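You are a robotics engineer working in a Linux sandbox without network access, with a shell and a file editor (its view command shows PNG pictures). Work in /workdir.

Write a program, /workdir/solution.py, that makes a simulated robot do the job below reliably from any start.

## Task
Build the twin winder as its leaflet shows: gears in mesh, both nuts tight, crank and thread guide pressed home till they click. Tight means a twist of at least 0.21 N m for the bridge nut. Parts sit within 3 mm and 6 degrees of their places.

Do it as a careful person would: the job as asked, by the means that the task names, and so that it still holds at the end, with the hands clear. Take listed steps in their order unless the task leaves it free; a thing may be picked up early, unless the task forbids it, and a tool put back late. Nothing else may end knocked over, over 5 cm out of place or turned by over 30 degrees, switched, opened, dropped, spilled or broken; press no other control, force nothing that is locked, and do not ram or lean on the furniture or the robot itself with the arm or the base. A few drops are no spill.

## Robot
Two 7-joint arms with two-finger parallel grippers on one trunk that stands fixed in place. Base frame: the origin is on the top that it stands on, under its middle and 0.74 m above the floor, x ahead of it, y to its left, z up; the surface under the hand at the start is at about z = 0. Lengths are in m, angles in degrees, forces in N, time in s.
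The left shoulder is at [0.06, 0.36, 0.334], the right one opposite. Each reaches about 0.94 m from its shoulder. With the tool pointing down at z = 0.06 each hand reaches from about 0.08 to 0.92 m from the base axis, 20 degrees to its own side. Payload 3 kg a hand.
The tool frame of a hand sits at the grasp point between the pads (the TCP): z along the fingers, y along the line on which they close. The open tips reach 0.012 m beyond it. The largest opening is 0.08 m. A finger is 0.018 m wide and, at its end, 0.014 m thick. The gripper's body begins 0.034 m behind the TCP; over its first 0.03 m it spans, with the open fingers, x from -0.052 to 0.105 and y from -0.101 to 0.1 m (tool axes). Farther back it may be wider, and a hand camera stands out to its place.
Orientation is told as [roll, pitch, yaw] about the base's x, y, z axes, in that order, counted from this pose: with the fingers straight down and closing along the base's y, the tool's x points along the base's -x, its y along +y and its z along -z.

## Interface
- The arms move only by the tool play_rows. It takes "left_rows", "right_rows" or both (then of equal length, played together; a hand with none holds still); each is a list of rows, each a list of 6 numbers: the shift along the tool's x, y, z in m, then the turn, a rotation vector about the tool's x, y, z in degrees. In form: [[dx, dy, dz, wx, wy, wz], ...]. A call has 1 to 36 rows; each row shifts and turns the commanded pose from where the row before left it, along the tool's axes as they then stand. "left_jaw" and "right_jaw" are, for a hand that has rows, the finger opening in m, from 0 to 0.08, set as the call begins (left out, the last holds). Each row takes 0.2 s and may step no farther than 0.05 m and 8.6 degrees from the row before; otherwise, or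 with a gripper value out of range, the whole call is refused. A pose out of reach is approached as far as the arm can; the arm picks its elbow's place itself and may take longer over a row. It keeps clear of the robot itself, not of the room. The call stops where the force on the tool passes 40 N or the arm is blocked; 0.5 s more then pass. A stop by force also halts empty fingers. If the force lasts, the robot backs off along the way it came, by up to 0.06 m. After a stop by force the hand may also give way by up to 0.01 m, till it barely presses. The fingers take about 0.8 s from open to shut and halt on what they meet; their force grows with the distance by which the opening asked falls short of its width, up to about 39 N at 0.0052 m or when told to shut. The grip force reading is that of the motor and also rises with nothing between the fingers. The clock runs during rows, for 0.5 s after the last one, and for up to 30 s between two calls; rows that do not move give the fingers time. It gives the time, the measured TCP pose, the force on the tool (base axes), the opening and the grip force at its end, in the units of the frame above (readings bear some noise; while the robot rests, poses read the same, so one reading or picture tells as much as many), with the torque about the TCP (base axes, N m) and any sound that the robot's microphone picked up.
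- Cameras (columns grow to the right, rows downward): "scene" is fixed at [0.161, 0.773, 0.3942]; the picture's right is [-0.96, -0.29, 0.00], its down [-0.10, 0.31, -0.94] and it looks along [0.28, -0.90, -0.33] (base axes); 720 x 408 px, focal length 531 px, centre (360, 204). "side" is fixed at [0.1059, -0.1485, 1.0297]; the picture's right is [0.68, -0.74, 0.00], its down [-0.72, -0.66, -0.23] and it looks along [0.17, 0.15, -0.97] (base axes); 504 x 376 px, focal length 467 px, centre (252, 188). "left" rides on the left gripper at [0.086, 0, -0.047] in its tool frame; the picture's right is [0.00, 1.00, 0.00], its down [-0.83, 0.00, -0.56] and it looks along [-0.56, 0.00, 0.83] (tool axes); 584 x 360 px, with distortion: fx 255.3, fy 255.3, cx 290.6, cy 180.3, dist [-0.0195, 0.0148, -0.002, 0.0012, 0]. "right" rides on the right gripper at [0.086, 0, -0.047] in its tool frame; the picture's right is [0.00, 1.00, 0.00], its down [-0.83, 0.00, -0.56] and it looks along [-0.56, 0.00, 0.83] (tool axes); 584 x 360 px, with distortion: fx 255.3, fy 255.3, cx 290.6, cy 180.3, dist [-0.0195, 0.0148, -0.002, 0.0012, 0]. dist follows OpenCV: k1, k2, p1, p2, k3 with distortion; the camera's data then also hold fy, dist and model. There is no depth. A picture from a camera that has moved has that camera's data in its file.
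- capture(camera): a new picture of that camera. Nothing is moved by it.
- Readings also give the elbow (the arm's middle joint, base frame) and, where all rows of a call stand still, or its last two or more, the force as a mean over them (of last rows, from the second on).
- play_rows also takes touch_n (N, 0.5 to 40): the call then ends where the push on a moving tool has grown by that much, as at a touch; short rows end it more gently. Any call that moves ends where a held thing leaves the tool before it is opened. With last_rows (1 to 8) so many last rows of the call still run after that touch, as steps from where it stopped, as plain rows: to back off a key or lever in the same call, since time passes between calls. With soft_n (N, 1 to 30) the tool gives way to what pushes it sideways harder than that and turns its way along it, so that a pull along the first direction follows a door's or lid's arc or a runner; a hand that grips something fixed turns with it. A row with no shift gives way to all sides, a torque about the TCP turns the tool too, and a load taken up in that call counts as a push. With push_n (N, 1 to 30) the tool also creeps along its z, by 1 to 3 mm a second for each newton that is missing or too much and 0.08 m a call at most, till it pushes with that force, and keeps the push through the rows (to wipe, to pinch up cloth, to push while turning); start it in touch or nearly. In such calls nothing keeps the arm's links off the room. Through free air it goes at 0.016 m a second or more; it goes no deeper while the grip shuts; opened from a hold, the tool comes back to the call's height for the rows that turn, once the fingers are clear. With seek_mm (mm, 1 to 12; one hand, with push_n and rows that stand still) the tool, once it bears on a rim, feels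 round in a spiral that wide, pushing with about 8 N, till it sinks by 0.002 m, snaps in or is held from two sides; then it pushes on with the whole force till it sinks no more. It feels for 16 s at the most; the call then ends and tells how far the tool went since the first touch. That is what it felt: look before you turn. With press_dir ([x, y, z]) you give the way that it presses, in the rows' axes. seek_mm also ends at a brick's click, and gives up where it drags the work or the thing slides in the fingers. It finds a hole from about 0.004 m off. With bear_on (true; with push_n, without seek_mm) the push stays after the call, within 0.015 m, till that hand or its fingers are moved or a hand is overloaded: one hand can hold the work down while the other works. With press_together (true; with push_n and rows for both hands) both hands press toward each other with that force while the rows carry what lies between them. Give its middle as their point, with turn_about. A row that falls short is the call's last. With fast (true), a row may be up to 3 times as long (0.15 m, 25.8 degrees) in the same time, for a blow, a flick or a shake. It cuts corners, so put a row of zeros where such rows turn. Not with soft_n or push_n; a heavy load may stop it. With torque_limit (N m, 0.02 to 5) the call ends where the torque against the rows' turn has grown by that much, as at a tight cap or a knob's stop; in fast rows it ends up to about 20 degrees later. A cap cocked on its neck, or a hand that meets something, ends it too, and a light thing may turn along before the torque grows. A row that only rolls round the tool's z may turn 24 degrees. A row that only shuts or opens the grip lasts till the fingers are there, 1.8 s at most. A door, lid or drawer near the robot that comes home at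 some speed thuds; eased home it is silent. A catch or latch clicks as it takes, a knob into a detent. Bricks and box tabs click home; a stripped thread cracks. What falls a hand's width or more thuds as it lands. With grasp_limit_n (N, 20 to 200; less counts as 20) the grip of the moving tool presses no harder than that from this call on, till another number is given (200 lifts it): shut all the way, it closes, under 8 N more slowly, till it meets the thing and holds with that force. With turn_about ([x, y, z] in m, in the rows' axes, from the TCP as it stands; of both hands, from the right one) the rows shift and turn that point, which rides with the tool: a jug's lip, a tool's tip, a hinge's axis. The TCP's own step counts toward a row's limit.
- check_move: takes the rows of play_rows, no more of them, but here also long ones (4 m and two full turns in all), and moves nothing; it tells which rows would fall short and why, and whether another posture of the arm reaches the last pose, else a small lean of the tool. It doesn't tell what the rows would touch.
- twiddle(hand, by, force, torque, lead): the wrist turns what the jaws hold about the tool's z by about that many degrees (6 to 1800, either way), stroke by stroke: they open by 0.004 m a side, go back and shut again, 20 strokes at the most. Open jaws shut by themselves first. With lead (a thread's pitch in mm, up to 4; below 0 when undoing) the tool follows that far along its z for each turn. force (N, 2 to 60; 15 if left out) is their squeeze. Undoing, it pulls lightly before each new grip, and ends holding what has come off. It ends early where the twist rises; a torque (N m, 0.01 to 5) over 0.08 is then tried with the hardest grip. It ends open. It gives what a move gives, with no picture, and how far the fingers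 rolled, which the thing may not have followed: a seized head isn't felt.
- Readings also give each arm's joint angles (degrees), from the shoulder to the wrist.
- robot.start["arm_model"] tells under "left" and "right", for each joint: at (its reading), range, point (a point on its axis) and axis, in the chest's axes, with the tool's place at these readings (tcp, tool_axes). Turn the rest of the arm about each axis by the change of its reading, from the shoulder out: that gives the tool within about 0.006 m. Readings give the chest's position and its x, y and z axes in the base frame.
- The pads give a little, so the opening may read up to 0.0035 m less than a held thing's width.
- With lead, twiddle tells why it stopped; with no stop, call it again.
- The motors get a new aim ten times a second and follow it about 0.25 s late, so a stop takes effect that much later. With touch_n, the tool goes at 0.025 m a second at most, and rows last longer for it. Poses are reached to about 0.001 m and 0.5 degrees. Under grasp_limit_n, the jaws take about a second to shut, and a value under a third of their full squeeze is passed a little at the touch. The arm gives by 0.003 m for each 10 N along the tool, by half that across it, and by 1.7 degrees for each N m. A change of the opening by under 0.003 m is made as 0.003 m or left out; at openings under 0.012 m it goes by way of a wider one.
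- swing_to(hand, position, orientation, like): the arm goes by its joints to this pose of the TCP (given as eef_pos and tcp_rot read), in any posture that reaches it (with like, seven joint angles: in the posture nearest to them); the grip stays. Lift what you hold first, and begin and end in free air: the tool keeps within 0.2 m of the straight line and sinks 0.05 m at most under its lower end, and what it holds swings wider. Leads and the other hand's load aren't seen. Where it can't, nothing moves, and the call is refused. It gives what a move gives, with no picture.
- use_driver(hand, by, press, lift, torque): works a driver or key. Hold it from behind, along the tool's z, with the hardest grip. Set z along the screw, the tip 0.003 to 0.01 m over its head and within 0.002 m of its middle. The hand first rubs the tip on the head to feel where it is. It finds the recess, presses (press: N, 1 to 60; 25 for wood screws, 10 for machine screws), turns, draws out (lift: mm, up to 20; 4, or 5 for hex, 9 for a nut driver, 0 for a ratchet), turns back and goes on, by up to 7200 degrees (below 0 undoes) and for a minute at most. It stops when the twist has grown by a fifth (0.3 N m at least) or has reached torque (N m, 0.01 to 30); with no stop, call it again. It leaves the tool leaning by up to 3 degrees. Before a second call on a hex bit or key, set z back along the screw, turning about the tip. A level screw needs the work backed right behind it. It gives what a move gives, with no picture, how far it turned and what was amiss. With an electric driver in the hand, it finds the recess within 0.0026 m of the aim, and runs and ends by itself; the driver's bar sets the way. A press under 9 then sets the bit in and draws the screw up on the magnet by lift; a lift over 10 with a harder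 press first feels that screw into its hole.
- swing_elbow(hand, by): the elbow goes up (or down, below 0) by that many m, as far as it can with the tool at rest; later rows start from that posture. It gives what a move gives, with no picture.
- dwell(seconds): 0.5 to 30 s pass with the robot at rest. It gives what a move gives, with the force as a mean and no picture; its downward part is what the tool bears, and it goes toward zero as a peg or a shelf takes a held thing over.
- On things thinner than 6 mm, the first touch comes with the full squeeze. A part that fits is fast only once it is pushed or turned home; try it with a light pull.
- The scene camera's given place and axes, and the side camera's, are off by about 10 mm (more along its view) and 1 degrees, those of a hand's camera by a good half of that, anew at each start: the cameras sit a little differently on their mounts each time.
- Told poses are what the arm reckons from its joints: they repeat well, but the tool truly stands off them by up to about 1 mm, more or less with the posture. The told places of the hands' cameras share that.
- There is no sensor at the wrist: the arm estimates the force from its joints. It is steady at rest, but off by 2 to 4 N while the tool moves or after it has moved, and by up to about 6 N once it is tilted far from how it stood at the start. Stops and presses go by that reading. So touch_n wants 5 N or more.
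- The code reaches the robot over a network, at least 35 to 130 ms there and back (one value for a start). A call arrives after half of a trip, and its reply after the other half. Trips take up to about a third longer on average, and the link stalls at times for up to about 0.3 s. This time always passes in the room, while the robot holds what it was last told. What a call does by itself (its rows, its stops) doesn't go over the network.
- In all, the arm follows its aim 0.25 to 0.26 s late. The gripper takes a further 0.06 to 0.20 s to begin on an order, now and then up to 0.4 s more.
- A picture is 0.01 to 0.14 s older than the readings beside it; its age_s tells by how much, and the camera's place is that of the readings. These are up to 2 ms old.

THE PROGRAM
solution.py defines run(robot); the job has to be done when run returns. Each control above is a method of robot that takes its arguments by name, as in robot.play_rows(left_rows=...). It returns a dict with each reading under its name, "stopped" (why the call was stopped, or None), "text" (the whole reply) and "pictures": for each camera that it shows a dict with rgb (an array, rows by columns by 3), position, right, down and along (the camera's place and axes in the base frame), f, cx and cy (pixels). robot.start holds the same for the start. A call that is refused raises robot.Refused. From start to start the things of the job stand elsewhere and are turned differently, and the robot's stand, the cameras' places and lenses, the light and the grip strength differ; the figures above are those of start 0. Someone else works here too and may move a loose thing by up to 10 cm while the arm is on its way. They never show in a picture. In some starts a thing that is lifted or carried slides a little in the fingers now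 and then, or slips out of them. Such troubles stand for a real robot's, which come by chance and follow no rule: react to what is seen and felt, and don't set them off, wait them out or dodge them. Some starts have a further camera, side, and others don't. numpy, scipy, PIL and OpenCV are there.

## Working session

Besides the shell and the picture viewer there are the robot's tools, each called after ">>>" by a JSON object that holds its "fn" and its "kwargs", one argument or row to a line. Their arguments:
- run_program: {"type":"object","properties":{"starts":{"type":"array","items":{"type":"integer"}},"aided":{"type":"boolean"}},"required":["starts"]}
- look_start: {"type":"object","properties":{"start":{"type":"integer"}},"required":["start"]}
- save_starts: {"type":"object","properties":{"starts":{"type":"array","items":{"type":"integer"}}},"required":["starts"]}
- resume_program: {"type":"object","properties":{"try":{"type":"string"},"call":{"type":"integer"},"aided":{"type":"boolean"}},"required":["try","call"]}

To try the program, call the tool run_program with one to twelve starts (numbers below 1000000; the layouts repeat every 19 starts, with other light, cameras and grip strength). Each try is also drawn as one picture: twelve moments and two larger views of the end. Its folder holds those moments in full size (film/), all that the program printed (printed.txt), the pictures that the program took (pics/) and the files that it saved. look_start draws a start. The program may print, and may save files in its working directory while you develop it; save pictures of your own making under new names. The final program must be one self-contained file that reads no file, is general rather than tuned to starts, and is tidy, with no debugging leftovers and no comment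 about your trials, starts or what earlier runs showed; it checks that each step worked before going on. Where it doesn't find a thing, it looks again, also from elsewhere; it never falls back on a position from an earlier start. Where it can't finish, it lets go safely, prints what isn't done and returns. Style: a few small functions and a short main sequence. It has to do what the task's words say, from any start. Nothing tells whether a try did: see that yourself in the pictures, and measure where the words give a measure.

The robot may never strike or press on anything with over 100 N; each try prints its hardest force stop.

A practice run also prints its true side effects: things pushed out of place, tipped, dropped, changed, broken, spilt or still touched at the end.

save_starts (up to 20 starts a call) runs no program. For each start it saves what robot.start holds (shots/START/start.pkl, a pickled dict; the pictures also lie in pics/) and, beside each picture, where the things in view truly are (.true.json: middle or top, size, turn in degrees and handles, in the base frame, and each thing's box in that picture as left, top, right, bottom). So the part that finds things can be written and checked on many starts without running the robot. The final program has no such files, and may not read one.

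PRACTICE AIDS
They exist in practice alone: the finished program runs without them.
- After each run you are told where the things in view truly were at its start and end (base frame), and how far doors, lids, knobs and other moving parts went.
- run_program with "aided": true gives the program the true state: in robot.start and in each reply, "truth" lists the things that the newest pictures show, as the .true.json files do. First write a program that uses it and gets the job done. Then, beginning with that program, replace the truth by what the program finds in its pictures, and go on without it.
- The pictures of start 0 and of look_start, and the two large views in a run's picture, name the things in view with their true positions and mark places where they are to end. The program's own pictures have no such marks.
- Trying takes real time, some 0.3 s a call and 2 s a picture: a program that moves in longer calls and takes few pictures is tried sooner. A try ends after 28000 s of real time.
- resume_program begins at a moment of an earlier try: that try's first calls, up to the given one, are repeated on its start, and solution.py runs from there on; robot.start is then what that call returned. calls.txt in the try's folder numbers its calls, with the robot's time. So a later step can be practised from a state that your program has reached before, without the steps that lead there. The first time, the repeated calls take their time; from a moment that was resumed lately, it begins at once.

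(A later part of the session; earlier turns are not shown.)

```bash
cd /workdir && cat src/k_hold.py src/l_seat.py src/m_main.py; cat harness.py s_dev.py lg sm pl ed.py
```

```text
# ---------------------------------------------------------------- getting a part into the hand


def locate(bench, part, views):
    """Refines the part's pose in new views, and forgets it if they don't show the part there."""
    screens = bench.around(part.pose[:3, 3], 120, part)
    guesses = [part.pose, best_shift(part.shape, part.pose, views, 1.5 * flat_grid(7), screens)]
    score, pose = max((settle(part.shape, guess, views, screens) for guess in guesses), key=first)
    log("  locate", round(score, 2), middle_of(part.shape, pose) - middle_of(part.shape, part.pose), rotvec(inv(part.pose) @ pose))
    shot(bench, views[-1], [(part.shape, pose)], screens)
    part.last_seen, part.pose = part.pose, pose if score > 0.35 else None
    if part.pose is None:
        raise Setback(f"the {part.kind} is not where it was")


def check_hold(arm):
    if arm.gap < arm.grasp.width - 4.5:
        part, arm.load = arm.load, None
        part.pose, part.last_seen = None, arm.tool
        raise Setback(f"the {part.kind} is not in the fingers")


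def take(bench, arm, part, grasp, views=()):
    """From some way off: looks, comes in and closes the fingers on the part."""
    views = [*views, bench.view(arm)]
    arm.move(part.pose @ grasp.tool @ shift(z=-STANDOFF), jaw=grasp.opening)
    locate(bench, part, [*views, bench.view(arm)])
    tool = part.pose @ grasp.tool
    if clearance(hand_at(tool[None], grasp.opening), bench.things(part) + hand_at(arm.other.tool, arm.other.gap))[0] < -1.5:
        raise Setback(f"there is no room for the fingers at the {part.kind}")
    arm.move(tool @ shift(z=8 - STANDOFF), tool, step=5, touch_n=9)
    if norm((arm.tool - tool)[:3, 3]) > 3:
        part.pose = None
        raise Setback(f"the fingers did not get round the {part.kind}")
    arm.move(arm.aim, jaw=0, wait=2)
    arm.load, arm.grasp, part.in_hand = part, grasp, inv(arm.tool) @ part.pose
    check_hold(arm)


def withdraw(arm):
    back = arm.tool @ shift(z=-55)
    arm.move(back, hovering(back), step=20)


def release(arm):
    arm.load = None
    arm.move(arm.aim, jaw=arm.grasp.width + 7)
    withdraw(arm)


def sight_load(arm, view):
    """Learns how the part sits in the fingers. One view tells its height poorly, so small changes of that are ignored."""
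    def slid(x, _=None):
        return arm.tool @ nudge(x) @ part.in_hand

    part = arm.load
    found = fit(part.shape, [view], slid, [3, 3, 3, 1, 3, 3], [6, 4, 3, 2, 2])
    log("  free", found)
    if abs(found[2]) < 1.8:
        found = fit(part.shape, [view], slid, [3, 3, 0.1, 0.5, 2, 3], [3, 2, 2], start=found)
    part.in_hand = nudge(found) @ part.in_hand
    log("  hand", found, round(likeness(part.shape, arm.tool @ part.in_hand, [view]), 2))


def hand_over(bench, giver, handover):
    part, taker = giver.load, giver.other
    sight_load(giver, bench.view(giver))
    cost, grasp, giving, taking = handover.plan(giver, Grasp(inv(part.in_hand), giver.grasp.width))
    if cost == np.inf:
        raise Setback(f"the {part.kind} cannot be handed over")
    bench.travel(giver, giving)
    check_hold(giver)
    part.pose = giver.tool @ part.in_hand
    bench.travel(taker, taking)
    take(bench, taker, part, grasp, [bench.view(giver)])
    release(giver)
    bench.park(giver)
    part.pose = None


def carry(bench, arm, landing):
    """Takes the load to above the landing, and tells the pose that it is to have there."""
    cost, pose, joints = landing.plan(arm, arm.grasp)
    if cost == np.inf:
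        raise Setback(f"there is no room to set the {arm.load.kind} down")
    bench.travel(arm.other, arm.other.rest(pose))
    bench.travel(arm, joints)
    check_hold(arm)
    return pose


def set_down(bench, arm, landing):
    part = arm.load
    tool = carry(bench, arm, landing) @ inv(part.in_hand)
    arm.move(shift(z=20) @ tool)
    arm.move(shift(z=-5) @ tool, step=3, touch_n=5)
    part.last_seen = arm.tool
    release(arm)
    recognise(bench, look_round(bench, part.last_seen[:3, 3]))


def pick(bench, part, seat):
    """Gets the part, or what is in its way, into a hand. Tells which arm has it and for what landing."""
    part, arm, grasp, joints, goal = plan_pick(bench, part, seat)
    part.tried.append((arm, part.pose @ grasp.tool))
    bench.travel(arm.other, arm.other.rest(part.pose))
    bench.travel(arm, joints)
    take(bench, arm, part, grasp)
    part.pose = None
    arm.move(hovering(arm.aim), step=20)
    check_hold(arm)
    if isinstance(goal, Handover):
        hand_over(bench, arm, goal)
        return arm.other, goal.landing
    return arm, goal


def recover(bench):
    """Brings the hands clear and lays down what they hold."""
    for arm in sorted(bench.arms, key=lambda arm: arm.load is not None):
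        if arm.load:
            arm.load.pose = None
            arm.move(hovering(arm.tool), step=10)
            landings = mat_landings(bench, arm.load, FLIP @ inv(arm.grasp.tool))
            set_down(bench, arm, min(landings, key=lambda landing: landing.cost(arm, arm.grasp)))
        elif arm.tool[2, 3] < HOVER - 10 or norm((arm.tool - arm.other.tool)[:3, 3]) < 100:
            withdraw(arm)

# ---------------------------------------------------------------- putting a part in its place


def sight_plate(bench, view, screens=()):
    """The plate's pose as this view has it."""
    def moved(x, _=None):
        return bench.plate @ shift(*x[:2]) @ turn(z=x[2])

    found = fit(PLATE, [view], moved, [2, 2, 0.5], [5, 3, 2, 2], [*bench.things()[3:], *screens])
    log("  plate", found)
    return moved(found)


def enter(bench, arm, place):
    """Lowers the load onto its mate till it bears. Tells the tool's height for the part to be home."""
    part, entry = arm.load, arm.load.fit.entry
    arm.move(shift(z=entry + 10) @ bench.plate @ place @ inv(part.in_hand))
    check_hold(arm)
    view = bench.view(arm)
    sight_load(arm, view)
    plate = sight_plate(bench, view, [(part.shape, arm.tool @ part.in_hand)])
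    shot(bench, view, [(part.shape, arm.tool @ part.in_hand), (PLATE, plate)])
    home = plate @ place @ inv(part.in_hand)
    log("  want", home[:3, 3])
    arm.move(shift(z=entry + 4) @ home, shift(z=-4) @ home, step=3, touch_n=7)
    log("  height", round((arm.tool - home)[2, 3], 1))
    check_hold(arm)
    if (arm.tool - home)[2, 3] > entry - 2:
        arm.move(arm.aim, wait=3, push_n=10, seek_mm=3)
        log("  height", round((arm.tool - home)[2, 3], 1))
    return home[2, 3]


def work_down(arm, push):
    held, twist = arm.tool @ arm.load.in_hand, arm.load.fit.twist
    arm.move(*(held @ turn(z=twist * side) @ inv(arm.load.in_hand) for side in (1, -1, 1, -1, 0)), step=2, wait=3, push_n=push)


def insert(bench, arm, landing):
    """Puts the load in, with a wheel's teeth set differently at each try. What is pressed later need only be started."""
    part, way = arm.load, arm.load.fit
    for phase in np.array([0, 0.3, -0.3, 0.5]) * (part.shape.period % 360):
        pose = carry(bench, arm, landing) @ turn(z=phase)
        home = enter(bench, arm, inv(bench.plate) @ pose)
        for push in sorted({min(8, way.push), way.push}):
            if push and 1 + 2 * way.clicks < arm.tool[2, 3] - home < way.entry - 1:
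                work_down(arm, push); log("  height", round(arm.tool[2, 3] - home, 1))
        check_hold(arm)
        if arm.tool[2, 3] - home < (way.entry - 2 if way.press else 2):
            part.pose = shift(z=max(0, arm.tool[2, 3] - home)) @ pose
            return
        arm.move(hovering(arm.tool), step=10)
    raise Setback(f"the {part.kind} does not go in")


def height_over(part, seat):
    """How high the part stands over its seat; endless unless it is on its mate."""
    offset = middle_of(part.shape, part.pose) - middle_of(part.shape, seat)
    return offset[2] if norm(offset[:2]) < 2.5 and abs(part.pose[2, 2]) > 0.99 else np.inf


def come_over(bench, tool, opening):
    """Brings the hand at work to a little above this pose, turned as suits it. Tells the arm and the turned pose."""
    arm, tools = min(bench.arms, key=Arm.parked), spun(tool)
    bench.park(arm.other)
    tool = tools[bench.go_best(arm, np.stack([hovering(tools), tools], 1), tightness(bench, shift(z=4) @ tools, opening + 3))]
    arm.move(shift(z=25) @ tool, jaw=opening, wait=2)
    return arm, tool


def press(bench, part, seat):
    """Presses on the part with the fingertips, harder if need be, and tells whether it is home."""
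    height = height_over(part, seat)
    arm, tool = come_over(bench, seat @ shift(z=part.fit.face + height + 12) @ FLIP, part.fit.gap)
    for force in (part.fit.press, part.fit.press + 7):
        arm.move(shift(z=5) @ tool, step=10)
        arm.move(shift(z=-height - 18) @ tool, step=1.3, touch_n=force)
        log("  pressed", round((arm.tool - tool)[2, 3] + height, 1), arm.heard)
        home = abs((arm.tool - tool)[2, 3] + height) < 2.6 and (not part.fit.clicks or bench.clicked())
        if home:
            break
    withdraw(arm)
    return home


def tighten(bench, part):
    """Runs the nut down till it is tight."""
    arm = next((arm for arm in bench.arms if arm.load), None)
    if arm is None:
        arm, tool = come_over(bench, part.pose @ shift(z=16) @ FLIP, 40)
        arm.move(tool, step=5, touch_n=9)
    arm.load = None
    for _ in range(5):
        arm.read(arm.robot.twiddle(hand=arm.side, by=1800, lead=1.25, torque=0.3)); log({k:v for k,v in arm.reply.items() if k not in arm.robot.start}, arm.reply["stopped"], arm.reply[arm.side+'_wrist_torque'])
        if arm.reply["stopped"]:
            break
    withdraw(arm)


def is_seen_home(bench, part):
    view = bench.view(min(bench.arms, key=Arm.parked))
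    log("  seated", round(likeness(part.shape, part.pose, [view], bench.things(part)), 2))
    return likeness(part.shape, part.pose, [view], bench.things(part)) > 0.3

# ---------------------------------------------------------------- the job


def search_views(bench, part):
    """Sets of views: round where the part was last seen, and then of everything."""
    if part.last_seen is not None:
        yield look_round(bench, (*part.last_seen[:2, 3], MAT_TOP))
    views = look_round(bench, bench.plate[:3, 3])
    for arm in sorted(bench.arms, key=Arm.parked):
        bench.park(arm.other)
        views += tour(bench, arm)
    yield views


def search(bench, part, seat):
    """Finds a lost part, which may also have come to rest on its mate."""
    heights = np.arange(0, part.fit.entry, 0.5)[:, None] * [0, 0, 1]
    for views in search_views(bench, part):
        close, screens = closest_views(views, seat[:3, 3], 6), bench.things()
        score, pose = settle(part.shape, best_shift(part.shape.toothless, seat, close, heights, screens), close, screens)
        log("on mate", round(score, 2), (pose - seat)[:3, 3], len(close))
        part.pose = pose if score > 0.5 and len(close) > 2 else None
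        recognise(bench, views)
        if part.pose is not None:
            log("found", part.kind, P(part.pose), getattr(part, "score", 0))
            return
    raise Setback(f"the {part.kind} is not to be seen")


def seat_for(bench, part):
    """The part's place; a wheel is turned so that its teeth fall between those of the one before."""
    wheels = [other for other in bench.parts if other.fitted and "gear" in other.kind]
    if not wheels or "gear" not in part.kind:
        return bench.plate @ part.place
    teeth = (yaw_of(inv(bench.plate) @ wheels[-1].pose) - 90) / wheels[-1].shape.period
    return bench.plate @ part.place @ turn(z=part.shape.period * (0.5 - teeth) - 90)


def advance(bench, part, seat):
    """One go at the part. Tells whether it is home."""
    if part.pose is None:
        search(bench, part, seat)
    if height_over(part, seat) > (part.fit.entry - 2 if part.fit.press else 2):
        arm, landing = pick(bench, part, seat)
        if not landing.on_seat:
            set_down(bench, arm, landing)
            return False
        insert(bench, arm, landing)
        if part.kind != "nut":
            release(arm)
    if part.kind == "nut":
        tighten(bench, part)
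    if press(bench, part, seat) if part.fit.press else is_seen_home(bench, part):
        part.pose = shift(z=-height_over(part, seat)) @ part.pose
        return True
    part.pose, part.last_seen = None, seat
    raise Setback(f"the {part.kind} is not home")


def install(bench, part):
    seat = seat_for(bench, part)
    bench.arms[0].heard = bench.arms[1].heard = ""
    for _ in range(8):
        try:
            recover(bench)
            part.fitted = advance(bench, part, seat)
        except Setback as setback:
            print(f"Setback: {setback}."); log("SETBACK", setback)
        if part.fitted:
            checkpoint(bench, part.kind)
            return
    raise Setback(f"the {part.kind} could not be fitted")


def run(robot):
    bench = Bench(robot)
    try:
        survey(bench)
        for part in bench.parts:
            install(bench, part)
        print("The winder is built.")
    except (Setback, robot.Refused) as trouble:
        print(f"Stopped: {trouble}. Not done:", ", ".join(part.kind for part in bench.parts if not part.fitted))
    with contextlib.suppress(Setback, robot.Refused):
        recover(bench)
        for arm in bench.arms:
            bench.park(arm)
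"dev only: logging robot proxy, checkpoints, survey cache"
from dv import *
import os,re
T0=time.time()
def short(t):
    for a,b in ((r'; the commanded pose[^|]*',''),(r'stops so far[^|]*',''),(r'the force on the tool changed by as much as was asked','touch'),(r'stopped in row (\d+) \((left|right) hand\)',r'STOP \1'),(r'the (left|right) tool went since the first touch','went')): t=re.sub(a,b,t)
    return t
class Proxy:
    def __init__(s,r): s._r=r; s.start=r.start; s.Refused=r.Refused; s.n=0; s.quiet=False
    def __getattr__(s,k):
        f=getattr(s._r,k)
        def g(**a):
            s.n+=1
            try: r=f(**a)
            except s.Refused as e: log(f'    #{s.n} {k} REFUSED',e); s.n-=1; raise
            if k=='capture': log(f'    #{s.n} capture',a['camera']); return r
            h=a.get('hand') or ('left' if 'left_rows' in a else 'right')
            o={x:(round(y,4) if isinstance(y,float) else y) for x,y in a.items() if x not in('hand','position','orientation','like','press_dir',h+'_rows')}
            extra=short(' | '.join(l for l in r['text'].split('\n') if not re.match(r'(time|left_|right_|chest |(left|right) joints allow)',l)))
            log(f"    #{s.n} t{r['time']} w{time.time()-T0:.0f} {k[:5]} {h[0]}",o or '',np.multiply(r[h+'_eef_pos'],1000),'F',r[h+'_force'],'gap',round(r[h+'_finger_gap']*1000,1),extra[:400])
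            if k=='swing_to' and abs(np.subtract(r[h+'_joint angles'],a['like'])).max()>15: log('    posture differs',np.round(a['like']),r[h+'_joint angles'])
            return r
        return g
def startno(): return int(re.search(r'start(\d+)',os.getcwd()).group(1))
def state(b):
    return dict(model=b.robot.start['arm_model'],plate=b.plate,n=b.robot.n,
      parts=[{k:v for k,v in vars(p).items() if k not in('shape','tried','place')} for p in b.parts],
      arms=[{k:(b.parts.index(v) if k=='load' and v else v) for k,v in vars(a).items() if k not in('robot','other','chain','reply')} for a in b.arms])
def restore(b,s,full=True):
    b.plate=s['plate']
    for p,d in zip(b.parts,s['parts']): vars(p).update(d); p.shape=SHAPES[p.kind]; p.fit=FITS[p.kind]
    for a,d in zip(b.arms,s['arms']):
        if full:
            vars(a).update(d); a.load=None if d['load'] is None else b.parts[d['load']]
        else: a.mount_error,a.palette,a.told_error=d['mount_error'],d['palette'],d['told_error']; a.read(a.reply)
def checkpoint(b,name=''):
    pickle.dump(state(b),open(f'ck_{b.robot.n}.pkl','wb')); log('== CHECKPOINT',b.robot.n,name)
import dv; dv.checkpoint=checkpoint
def begin(robot,resume=None):
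    r=Proxy(robot)
    if resume:
        s=pickle.load(open(f'/workdir/runs/{resume[0]}/ck_{resume[1]}.pkl','rb'))
        base=pickle.load(open('/workdir/cache/start%d.pkl'%startno(),'rb'))
        r.start={**base,**{k:v for k,v in robot.start.items()}}; r.n=s['n']; b=Bench(r); restore(b,s); return b
    os.makedirs('/workdir/cache',exist_ok=True)
    pickle.dump({k:v for k,v in robot.start.items() if k!='pictures'},open('/workdir/cache/start%d.pkl'%startno(),'wb'))
    b=Bench(r); f='/workdir/cache/survey%d.pkl'%startno()
    if os.path.exists(f): restore(b,pickle.load(open(f,'rb')),False)
    else:
        V=survey(b); pickle.dump(state(b),open(f,'wb'))
        pickle.dump({a.side:(a.mount_error,b.plate,[dict(rgb=x.rgb,lens=x.lens,told=a.told_error@x.told,screens=[p for s,p in x.screens if s is not LEAFLET]) for x in V if x.palette is a.palette]) for a in b.arms},open('survey.pkl','wb'))
        for a in b.arms: log('mount',P(a.mount_error),a.told_error[:3,3])
        log('plate',P(b.plate))
    for p in b.parts: log('part',p.kind,None if p.pose is None else P(p.pose),round(getattr(p,'score',0),2))
    return b
import sys
sys.path.insert(0,'/workdir')
from harness import *
def run(robot):
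    bench=begin(robot)
    try:
        for part in bench.parts:
            if not part.fitted: install(bench, part)
        print("The winder is built.")
    except (Setback, robot.Refused) as trouble:
        print(f"Stopped: {trouble}.")
    with contextlib.suppress(Setback, robot.Refused):
        recover(bench)
        for arm in bench.arms: bench.park(arm)
#!/bin/bash
# lg start [run] : log without captures
d=$(ls -d /workdir/runs/${2:-*}_start$1 | tail -1); echo $d; grep -v " capture " $d/log.txt | tr -s ' ' | tr -d "'"
#!/bin/bash
# summary of a run number
for d in /workdir/runs/$1_start*; do echo "## $d $(grep -c CHECKPOINT $d/log.txt) parts, $(grep -o ' w[0-9]* ' $d/log.txt | tail -1) $(tail -1 $d/printed.txt | cut -c1-200)"; grep -n "SETBACK\|^found\|REFUSED\|by rows\|out of reach\|40 N\|^part.*None\|^part.* 0\.[0-5]" $d/log.txt | grep -v "part.*\] 0\.[6-9]\|part bar.*\] 0$" | tr -s ' ' | tr -d "'" | sed 's/it found no way.*//; s/F \[.*gap/gap/; s/(the readings.*//; s/hand out of reach, approached as far as the arm can//' | cut -c1-170; done
#!/bin/bash
export OMP_NUM_THREADS=1 OPENBLAS_NUM_THREADS=1; cd /workdir
echo "$@" | tr ' ' '\n' | xargs -P2 -I{} sh -c 'timeout 300 python3 -u t11.py {} > v/p{}.txt 2>&1'
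for n in "$@"; do cat v/p$n.txt; done | tr -s ' ' | sed 's/\.\([] ]\)/\1/g; s/^plan //; s/\[ /[/g' | grep -v "^ \|^Traceback" | cut -c1-170
def sub(f,a,b):
    import glob
    if '.' not in f: f=glob.glob(f'/workdir/src/{f}_*.py')[0]
    s=open(f).read(); assert s.count(a)==1,(f,s.count(a),a); open(f,'w').write(s.replace(a,b,1))
def span(f,a,b,new):
    "replace from a up to (not including) b"
    import glob
    if '.' not in f: f=glob.glob(f'/workdir/src/{f}_*.py')[0]
    s=open(f).read(); assert s.count(a)==1,(f,s.count(a),a); i=s.index(a); j=s.index(b,i+1) if b else len(s); open(f,'w').write(s[:i]+new+s[j:])
```

```bash
cd /workdir && ./lg 16 022 | grep -n "160\|SETBACK\|40 N\|REFUSED\|by rows" | cut -c1-260 | head -40; ls runs/022_start16 | head -80 | tr '\n' ' '
```

```text
4: #4 t9.6 w10 swing l [342. -66. 160.] F [0.1, 2.2, 0.0] gap 80.0 
32: #55 t95.4 w116 swing r [255.1 -28.2 160. ] F [1.4, -1.1, -0.9] gap 80.0 
66: #76 t160.8 w280 swing l [437.7 104.3 175.1] F [0.4, 1.6, 0.3] gap 80.0 
178: #160 t324.3 w650 play_ l {left_jaw: 0.0} [197.8 -65.9 46.9] F [0.6, 0.7, -0.1] gap 14.7 
192:plan idler gear [107. 23. -0.] 0 seat 0 4.3 left slant 15 14 at [ 1. -0. 52.] 22 [ 86 -15 -11 160 15 42 50]
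261:SETBACK the fingers did not get round the spacer
277:SETBACK the spacer is not where it was
322:SETBACK the fingers did not get round the spacer
337: #330 t639.1 w974 play_ r {right_jaw: 0.032} [ 666.4 -398.3 87.8] F [-1.8, 0.1, 0.2] gap 32.0 | STOP 4: the force on the tool passed its limit at 160 N (the readings are from after the stop)
339:SETBACK the spacer is not where it was
349:SETBACK the spacer is out of reach
350:SETBACK the spacer is out of reach
351:SETBACK the spacer is out of reach
352:SETBACK the spacer is out of reach
calls.txt ck_113.pkl ck_132.pkl ck_152.pkl ck_168.pkl ck_182.pkl ck_196.pkl ck_213.pkl ck_95.pkl film film.png log.txt m105.jpg m117.jpg m123.jpg m138.jpg m144.jpg m158.jpg m164.jpg m172.jpg m178.jpg m186.jpg m192.jpg m203.jpg m209.jpg m220.jpg m240.jpg m310.jpg m331.jpg m79.jpg m85.jpg m99.jpg pics printed.txt solution.py survey.pkl 
```

```bash
cd /workdir && ./lg 2 022 | grep -n -A1 "twidd" | cut -c1-420; ./lg 17 022 | cut -c1-400 | head -20
```

```text
291: #202 t427.4 w936 twidd l {by: 1800, lead: 1.25, torque: 0.3} [317.7 81.2 85.5] F [1.4, 2.3, -1.3] gap 44.7 fingers rolled: 990.0 | strokes: 7
292-{left_mean force: [1.39, 1.39, -2.01], right_mean force: [-0.69, -1.05, -0.37], fingers rolled: 990.0, strokes: 7} None [-0.22, 0.23, -0.09]
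293: #203 t490.4 w1113 twidd l {by: 1800, lead: 1.25, torque: 0.3} [317.4 81.1 83.3] F [1.4, 1.6, -0.7] gap 44.7 fingers rolled: 940.0 | strokes: 6
294-{left_mean force: [1.46, 1.37, -1.1], right_mean force: [-0.05, -0.21, -0.26], fingers rolled: 940.0, strokes: 6} None [-0.2, 0.25, -0.1]
295: #204 t552.1 w1277 twidd l {by: 1800, lead: 1.25, torque: 0.3} [317.1 80.7 83.4] F [0.0, 0.7, 0.6] gap 44.7 fingers rolled: 479.0 | strokes: 7
296-{left_mean force: [-0.1, 0.65, 0.66], right_mean force: [-0.63, -1.01, -1.33], fingers rolled: 479.0, strokes: 7} None [-0.09, -0.04, -0.09]
297: #205 t593.8 w1408 twidd l {by: 1800, lead: 1.25, torque: 0.3} [317.2 81.6 83.4] F [0.2, 1.3, 0.0] gap 44.9 fingers rolled: 453.0 | strokes: 5 | stopped: the twist at the wrist rose to the torque asked for
298-{left_mean force: [0.25, 1.13, 0.03], right_mean force: [-0.48, -0.68, -1.49], fingers rolled: 453.0, strokes: 5} the twist at the wrist rose to the torque asked for [-0.09, -0.1, -0.15]
--
322: #223 t689.0 w1682 twidd l {by: 1800, lead: 1.25, torque: 0.3} [ 317.3 -119.5 84.8] F [1.5, 1.8, -0.3] gap 44.5 fingers rolled: 1150.0 | strokes: 7
323-{left_mean force: [1.49, 1.71, -0.2], right_mean force: [0.35, -0.77, -1.16], fingers rolled: 1150.0, strokes: 7} None [-0.22, 0.16, -0.07]
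324: #224 t751.8 w1902 twidd l {by: 1800, lead: 1.25, torque: 0.3} [ 317.1 -119.3 81.9] F [-0.1, 1.2, 1.1] gap 44.7 fingers rolled: 900.0 | strokes: 6
325-{left_mean force: [-0.08, 1.14, 1.22], right_mean force: [0.36, -1.0, -1.28], fingers rolled: 900.0, strokes: 6} None [-0.22, 0.04, -0.15]
326: #225 t788.4 w2039 twidd l {by: 1800, lead: 1.25, torque: 0.3} [ 317.3 -119.5 81.3] F [0.4, 1.8, 0.1] gap 44.5 fingers rolled: 156.0 | strokes: 4 | stopped: the twist at the wrist rose to the torque asked for
327-{left_mean force: [0.36, 1.68, 0.06], right_mean force: [1.07, -1.7, -3.15], fingers rolled: 156.0, strokes: 4} the twist at the wrist rose to the torque asked for [-0.09, -0.11, -0.02]
/workdir/runs/022_start17
 #1 swing_to REFUSED it found no way there; nothing moved
 #1 t3.0 w3 swing r [ 641.2 -568.7 330.9] F [-0.7, 1.5, -1.3] gap 79.9 
 #2 t5.0 w5 swing r [ 333.7 -852.9 267.8] F [0.9, -0.3, -2.5] gap 79.9 the right wrist leant on something, up to 28 N | | stopped (right hand): the force on the tool passed its limit at 88 N (the readings are from after the stop)
 #3 t6.0 w6 swing r [ 334.7 -854.3 268. ] F [1.8, -0.5, -1.0] gap 79.9 the right wrist leant on something, up to 29 N | | stopped (right hand): the arm was blocked (hand on something outside)
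 posture differs [-70. 12. 0. 103. 0. 65. 15.] [-59.4, 18.4, -1.7, 100.9, 0.6, 80.7, 2.8]
 #4 t10.1 w10 swing r [593.3 -49.2 332.1] F [0.4, 0.3, -0.3] gap 79.9 the right wrist leant on something, up to 7 N | 
 #5 t13.4 w14 swing r [ 332.4 -844.3 261.2] F [2.6, 1.6, -0.1] gap 79.9 the right wrist leant on something, up to 20 N | | stopped (right hand): the arm was blocked (hand on something outside)
```

View /workdir/runs/022_start17/film.png

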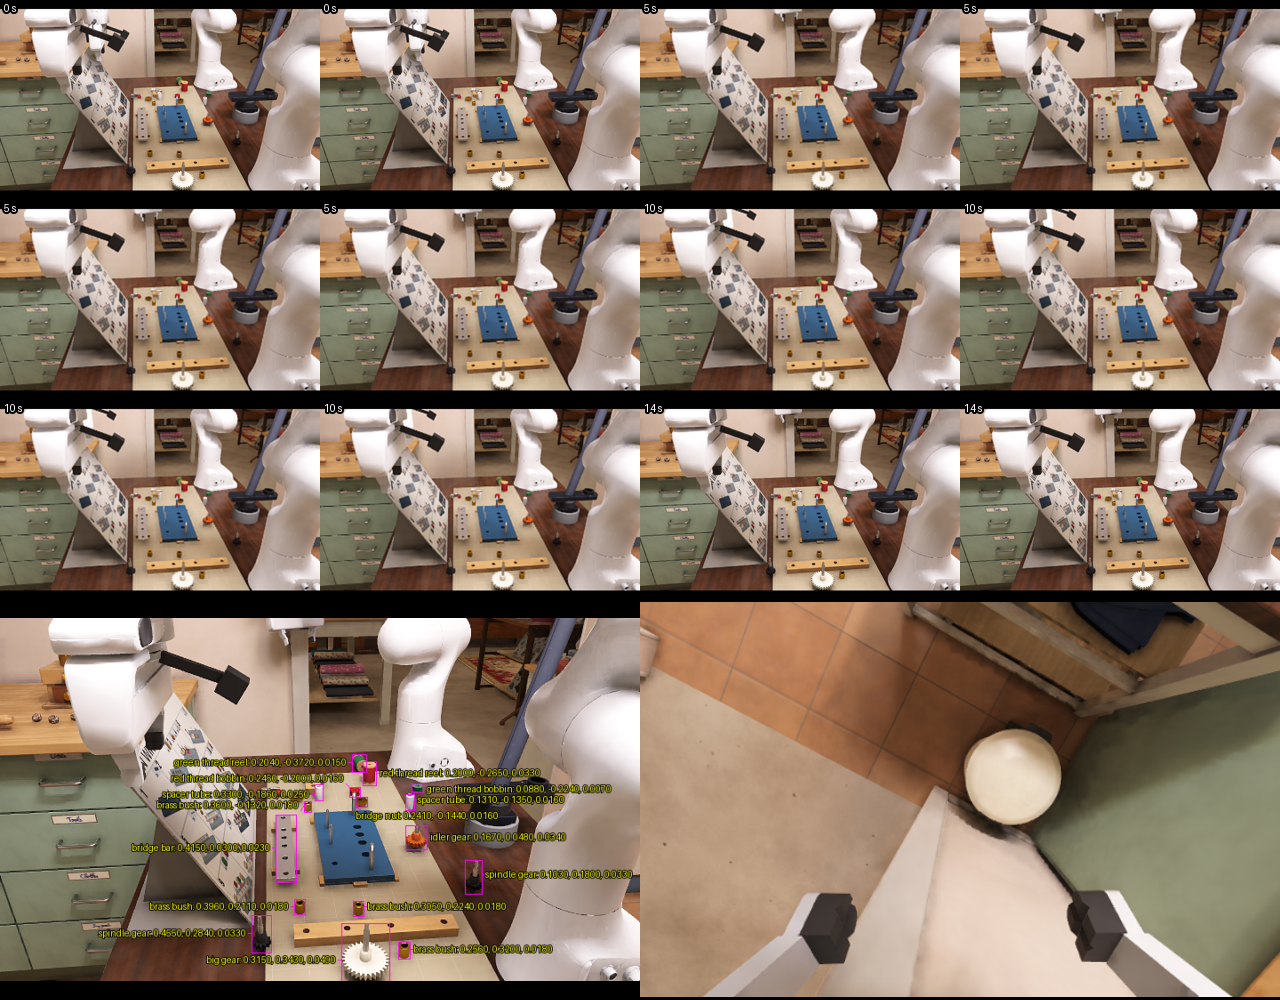

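```bash
cd /workdir; ls shots; ls shots/17 shots/17/pics
```

```text
0
1
10
11
12
13
14
15
16
17
18
2
3
4
5
6
7
8
9
shots/17:
pics
start.pkl

shots/17/pics:
000_left.json
000_left.png
000_left.true.json
000_right.json
000_right.png
000_right.true.json
000_scene.json
000_scene.png
000_scene.true.json
000_side.json
000_side.png
000_side.true.json
```

```bash
cd /workdir && cat > t21.py <<'E'
import cv2,numpy as np,os
ims=[]
for n in range(19):
    im=cv2.imread(f'shots/{n}/pics/000_scene.png'); im=cv2.resize(im,(400,227),interpolation=cv2.INTER_AREA)
    cv2.putText(im,str(n),(5,22),0,0.8,(0,255,255),2); ims.append(im)
ims.append(np.zeros_like(ims[0]))
cv2.imwrite('v/scenes.jpg',np.vstack([np.hstack(ims[i:i+4]) for i in range(0,20,4)]))
E
python3 t21.py; cat dv.py | head -70
```

```text
import glob,pickle,time,json,sys
exec(''.join(open(f).read() for f in sorted(glob.glob('/workdir/src/*.py'))))
from dev0 import loadpics,sheet,rect,proj
np.set_printoptions(precision=2,suppress=True,linewidth=170)
def overlay(view,items,centre=None,half=45,k=5,screens=()):
    if centre is None: x0=y0=0; im=view.rgb
    else:
        c=view.project(np.array([centre],float))[0]; x0,y0=int(c[0])-half,int(c[1])-half
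        im=cv2.warpAffine(view.rgb,np.float32([[1,0,-x0],[0,1,-y0]]),(2*half,2*half))
    im=cv2.resize(im,None,fx=k,fy=k,interpolation=cv2.INTER_CUBIC)
    for shape,pose in items:
        for u,v in outline_in(view,shape,pose,screens)[1]:
            cv2.circle(im,(int(round((u-x0+.5)*k-.5)),int(round((v-y0+.5)*k-.5))),1 if k>2 else 0,(0,255,255),-1)
    return im
def edgescore(shape,views,pose):
    s=[]
    for v in views:
        _,px,n,_=outline_in(v,shape,pose)
        if len(px):
            g=norm(sample(v.log,(px+.6*n)[None])-sample(v.log,(px-.6*n)[None]),axis=-1)[0]; s.append(np.sqrt(g))
    return np.concatenate(s).mean()
_logf=None
def log(*a):
    global _logf
    import os
    if '/runs/' in os.getcwd():
        if _logf is None or _logf.name!=os.getcwd()+'/log.txt': _logf=open(os.getcwd()+'/log.txt','a')
        print(*a,file=_logf,flush=True)
    else: print(*a)
def P(T): return np.r_[T[:3,3],rotvec(T)].round(2)
def shot(b,v,items,screens=()):
    cv2.imwrite(f'm{b.robot.n}.jpg',overlay(v,items,k=2,screens=screens)[...,::-1],[cv2.IMWRITE_JPEG_QUALITY,92])
```

View /workdir/v/scenes.jpg

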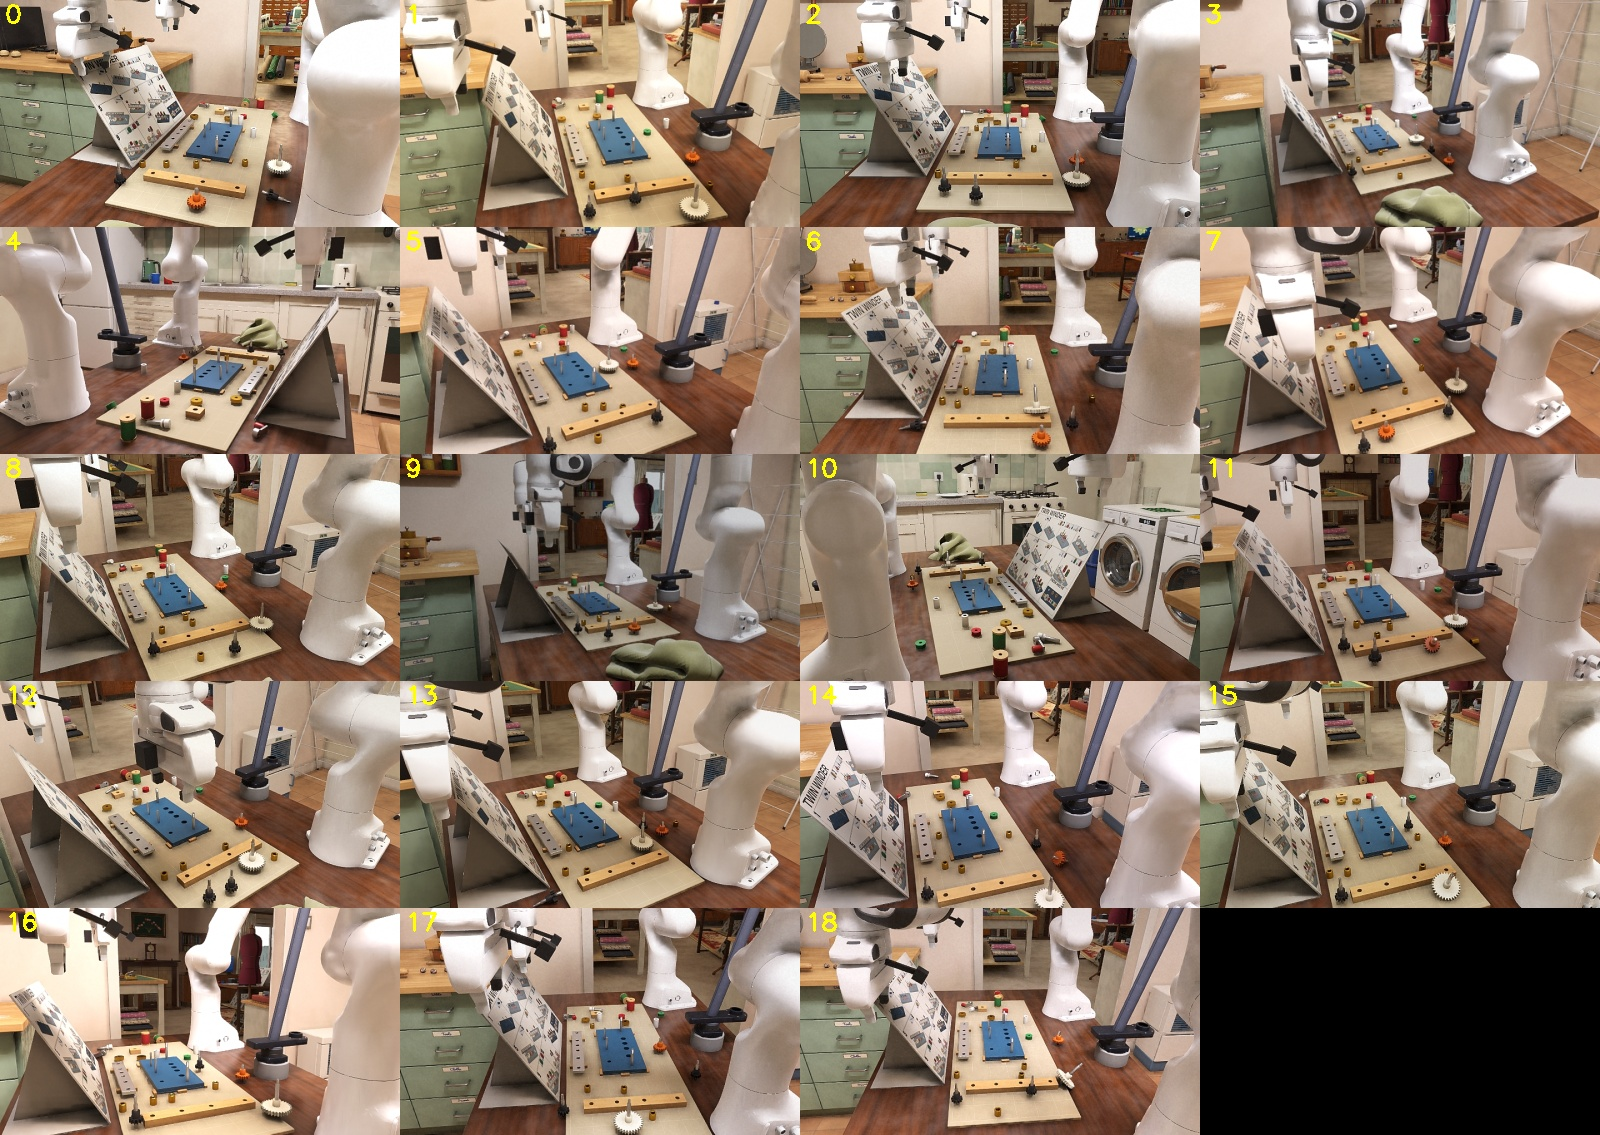

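```bash
cd /workdir && ./lg 16 022 | sed -n '250,262p;323,340p' | cut -c1-330; echo; ./lg 18 022 | grep -n "passed its limit\|blocked\|SETBACK\|REFUSED\|by rows" | cut -c1-250 | head -14
```

```text
 #212 t414.2 w779 play_ r [271.9 -11.9 175.1] F [0.4, -1.2, 0.0] gap 15.0 
 seated 0.59
== CHECKPOINT 213 big gear
plan spacer [ 143. -246. 9.] 0 seat 0 2.9 left slant 15 14 at [ 0. 1. 30.] 32 [ 72 17 8 124 14 26 -48]
 #214 t418.8 w784 swing r [381.2 167.7 331.5] F [-0.7, 0.7, -0.5] gap 15.0 
 #215 t425.5 w788 swing r [-264. -805.8 257. ] F [-0.1, 0.0, -0.3] gap 15.0 
 #216 t429.3 w791 swing l [501.5 532.5 366.2] F [-0.6, 2.2, 0.1] gap 21.6 
 #217 t432.9 w793 swing l [ 147.2 -237.1 175. ] F [1.9, 1.8, -0.7] gap 21.6 
 #219 t434.4 w795 play_ l {left_jaw: 0.032} [ 147.5 -236.5 74.9] F [-0.5, 0.9, 0.6] gap 31.7 
 locate 0.83 [-0.71 0.86 -0.05] [-0. 0. -0.]
 #221 t436.7 w797 play_ l {touch_n: 9} [ 144. -242.3 50. ] F [0.4, 1.7, 2.2] gap 31.7 left hand out of reach, approached as far as the arm can: row 7 (row 7: the arm would meet the robots body; short by 0.005 m and 0.0 degrees)
SETBACK the fingers did not get round the spacer
 #222 t438.7 w798 play_ l [ 150.7 -229.6 175. ] F [-0.7, 1.2, 1.3] gap 31.7 
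 #312 t604.7 w945 play_ l [ 154.2 -232.1 174.2] F [-1.0, -0.4, 0.3] gap 31.7 
 #313 t605.5 w945 swing r [-264.9 -805.6 257.5] F [0.1, 1.0, -0.5] gap 32.0 
 #314 t607.1 w946 swing l [ 217. -219. 158.6] F [0.4, -0.5, 0.9] gap 31.7 
 #316 t609.8 w948 swing l [ 156.3 -168.6 158.6] F [-0.6, 0.4, 0.3] gap 31.7 
 #318 t611.6 w950 swing l [ 129.5 -168.5 158.5] F [0.5, 1.4, 1.2] gap 31.7 
 #320 t612.6 w951 swing l [ 129.4 -168.3 158.3] F [0.4, 1.3, 1.0] gap 31.7 
 #322 t616.6 w954 swing l [ 290.6 -245.8 231.5] F [-1.6, 0.1, 0.6] gap 31.7 
 #324 t618.3 w956 swing l [ 216.9 -219. 158.3] F [-0.3, 1.2, 1.6] gap 31.7 
on mate 0.0 [ 0. 0. 43.] 1
found spacer [ 660.69 -409.36 14.65 85.66 41.05 -93.4 ] 0.743266733785794
plan spacer [ 661. -409. 15.] 81 air 0 6.8 right slant 15 97 at [-6. 1. 5.] 32 [ 119 -65 -99 101 -72 91 -199]
 #326 t624.9 w964 swing l [ 237.3 -231.1 331.4] F [-1.1, -0.2, -0.3] gap 31.7 
 #327 t629.7 w967 swing l [247.8 879.1 257.3] F [-0.9, 0.4, 1.1] gap 31.7 
 #328 t637.4 w972 swing r [ 664.2 -404.7 175.1] F [0.0, -1.7, -0.1] gap 32.0 
 #330 t639.1 w974 play_ r {right_jaw: 0.032} [ 666.4 -398.3 87.8] F [-1.8, 0.1, 0.2] gap 32.0 | STOP 4: the force on the tool passed its limit at 160 N (the readings are from after the stop)
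 locate 0.08 [10.48 -7.38 0.01] [ 1.17 0.42 -0. ]
SETBACK the spacer is not where it was
 #332 t640.9 w975 play_ r [ 673.3 -385. 175.1] F [-0.9, -2.6, -0.1] gap 32.0 

245: #210 swing_to REFUSED it found no way there; nothing moved
375:SETBACK the nut is not home
417: #347 t981.4 w2064 play_ r [344.2 -13. 220.1] F [1.8, -2.5, -1.3] gap 60.1 | STOP 3: the force on the tool passed its limit at 53 N (the readings are from after the stop) (hand on the other arm)
418: #348 t982.5 w2066 swing r [350.7 -23. 220. ] F [2.5, 1.8, -0.4] gap 60.5 | stopped (left hand): the force on the tool passed its limit at 50 N (the readings are from after the stop) (hand on the other arm)
420: #349 t983.6 w2067 swing r [360. -28.8 221.9] F [5.0, 0.4, -0.7] gap 60.5 | stopped (left hand): the force on the tool passed its limit at 49 N (the readings are from after the stop) (hand on the other arm)
422: #350 t984.7 w2069 swing r [366.1 -36.1 222.5] F [3.2, 2.5, -1.8] gap 60.5 | stopped (left hand): the force on the tool passed its limit at 49 N (the readings are from after the stop) (hand on the other arm)
424: #351 t986.1 w2071 swing r [388.5 -38.2 225.8] F [3.2, 1.4, -1.8] gap 60.5 | stopped (right hand): the force on the tool passed its limit at 45 N (the readings are from after the stop) (hand on the other arm)
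426:SETBACK the right arm found no way
427: #352 t987.3 w2072 play_ r [397.6 -46.9 235.8] F [2.6, 2.0, -1.6] gap 60.5 | STOP 4: the force on the tool passed its limit at 55 N (the readings are from after the stop) (hand on the other arm)
429: #354 t989.3 w2075 swing r [404.9 -55.9 238.3] F [3.2, 2.2, -1.7] gap 60.5 | stopped (left hand): the force on the tool passed its limit at 61 N (the readings are from after the stop) (hand on the other arm)
431: #355 t990.3 w2076 swing r [411.3 -60.6 239.6] F [2.4, 1.5, -0.5] gap 60.1 | stopped (left hand): the force on the tool passed its limit at 49 N (the readings are from after the stop) (hand on the other arm)
433: #356 t991.5 w2077 swing r [416. -68.1 240.3] F [1.7, 1.9, -0.8] gap 60.5 | stopped (left hand): the force on the tool passed its limit at 48 N (the readings are from after the stop) (hand on the other arm)
435: #357 swing_to REFUSED it found no way there; nothing moved
436: #357 t992.8 w2079 play_ r [434. -68.4 243.3] F [2.5, 2.9, -1.4] gap 60.5 heard: thud, thud | | STOP 4: the force on the tool passed its limit at 53 N (the readings are from after the stop) (hand on the other arm)
```

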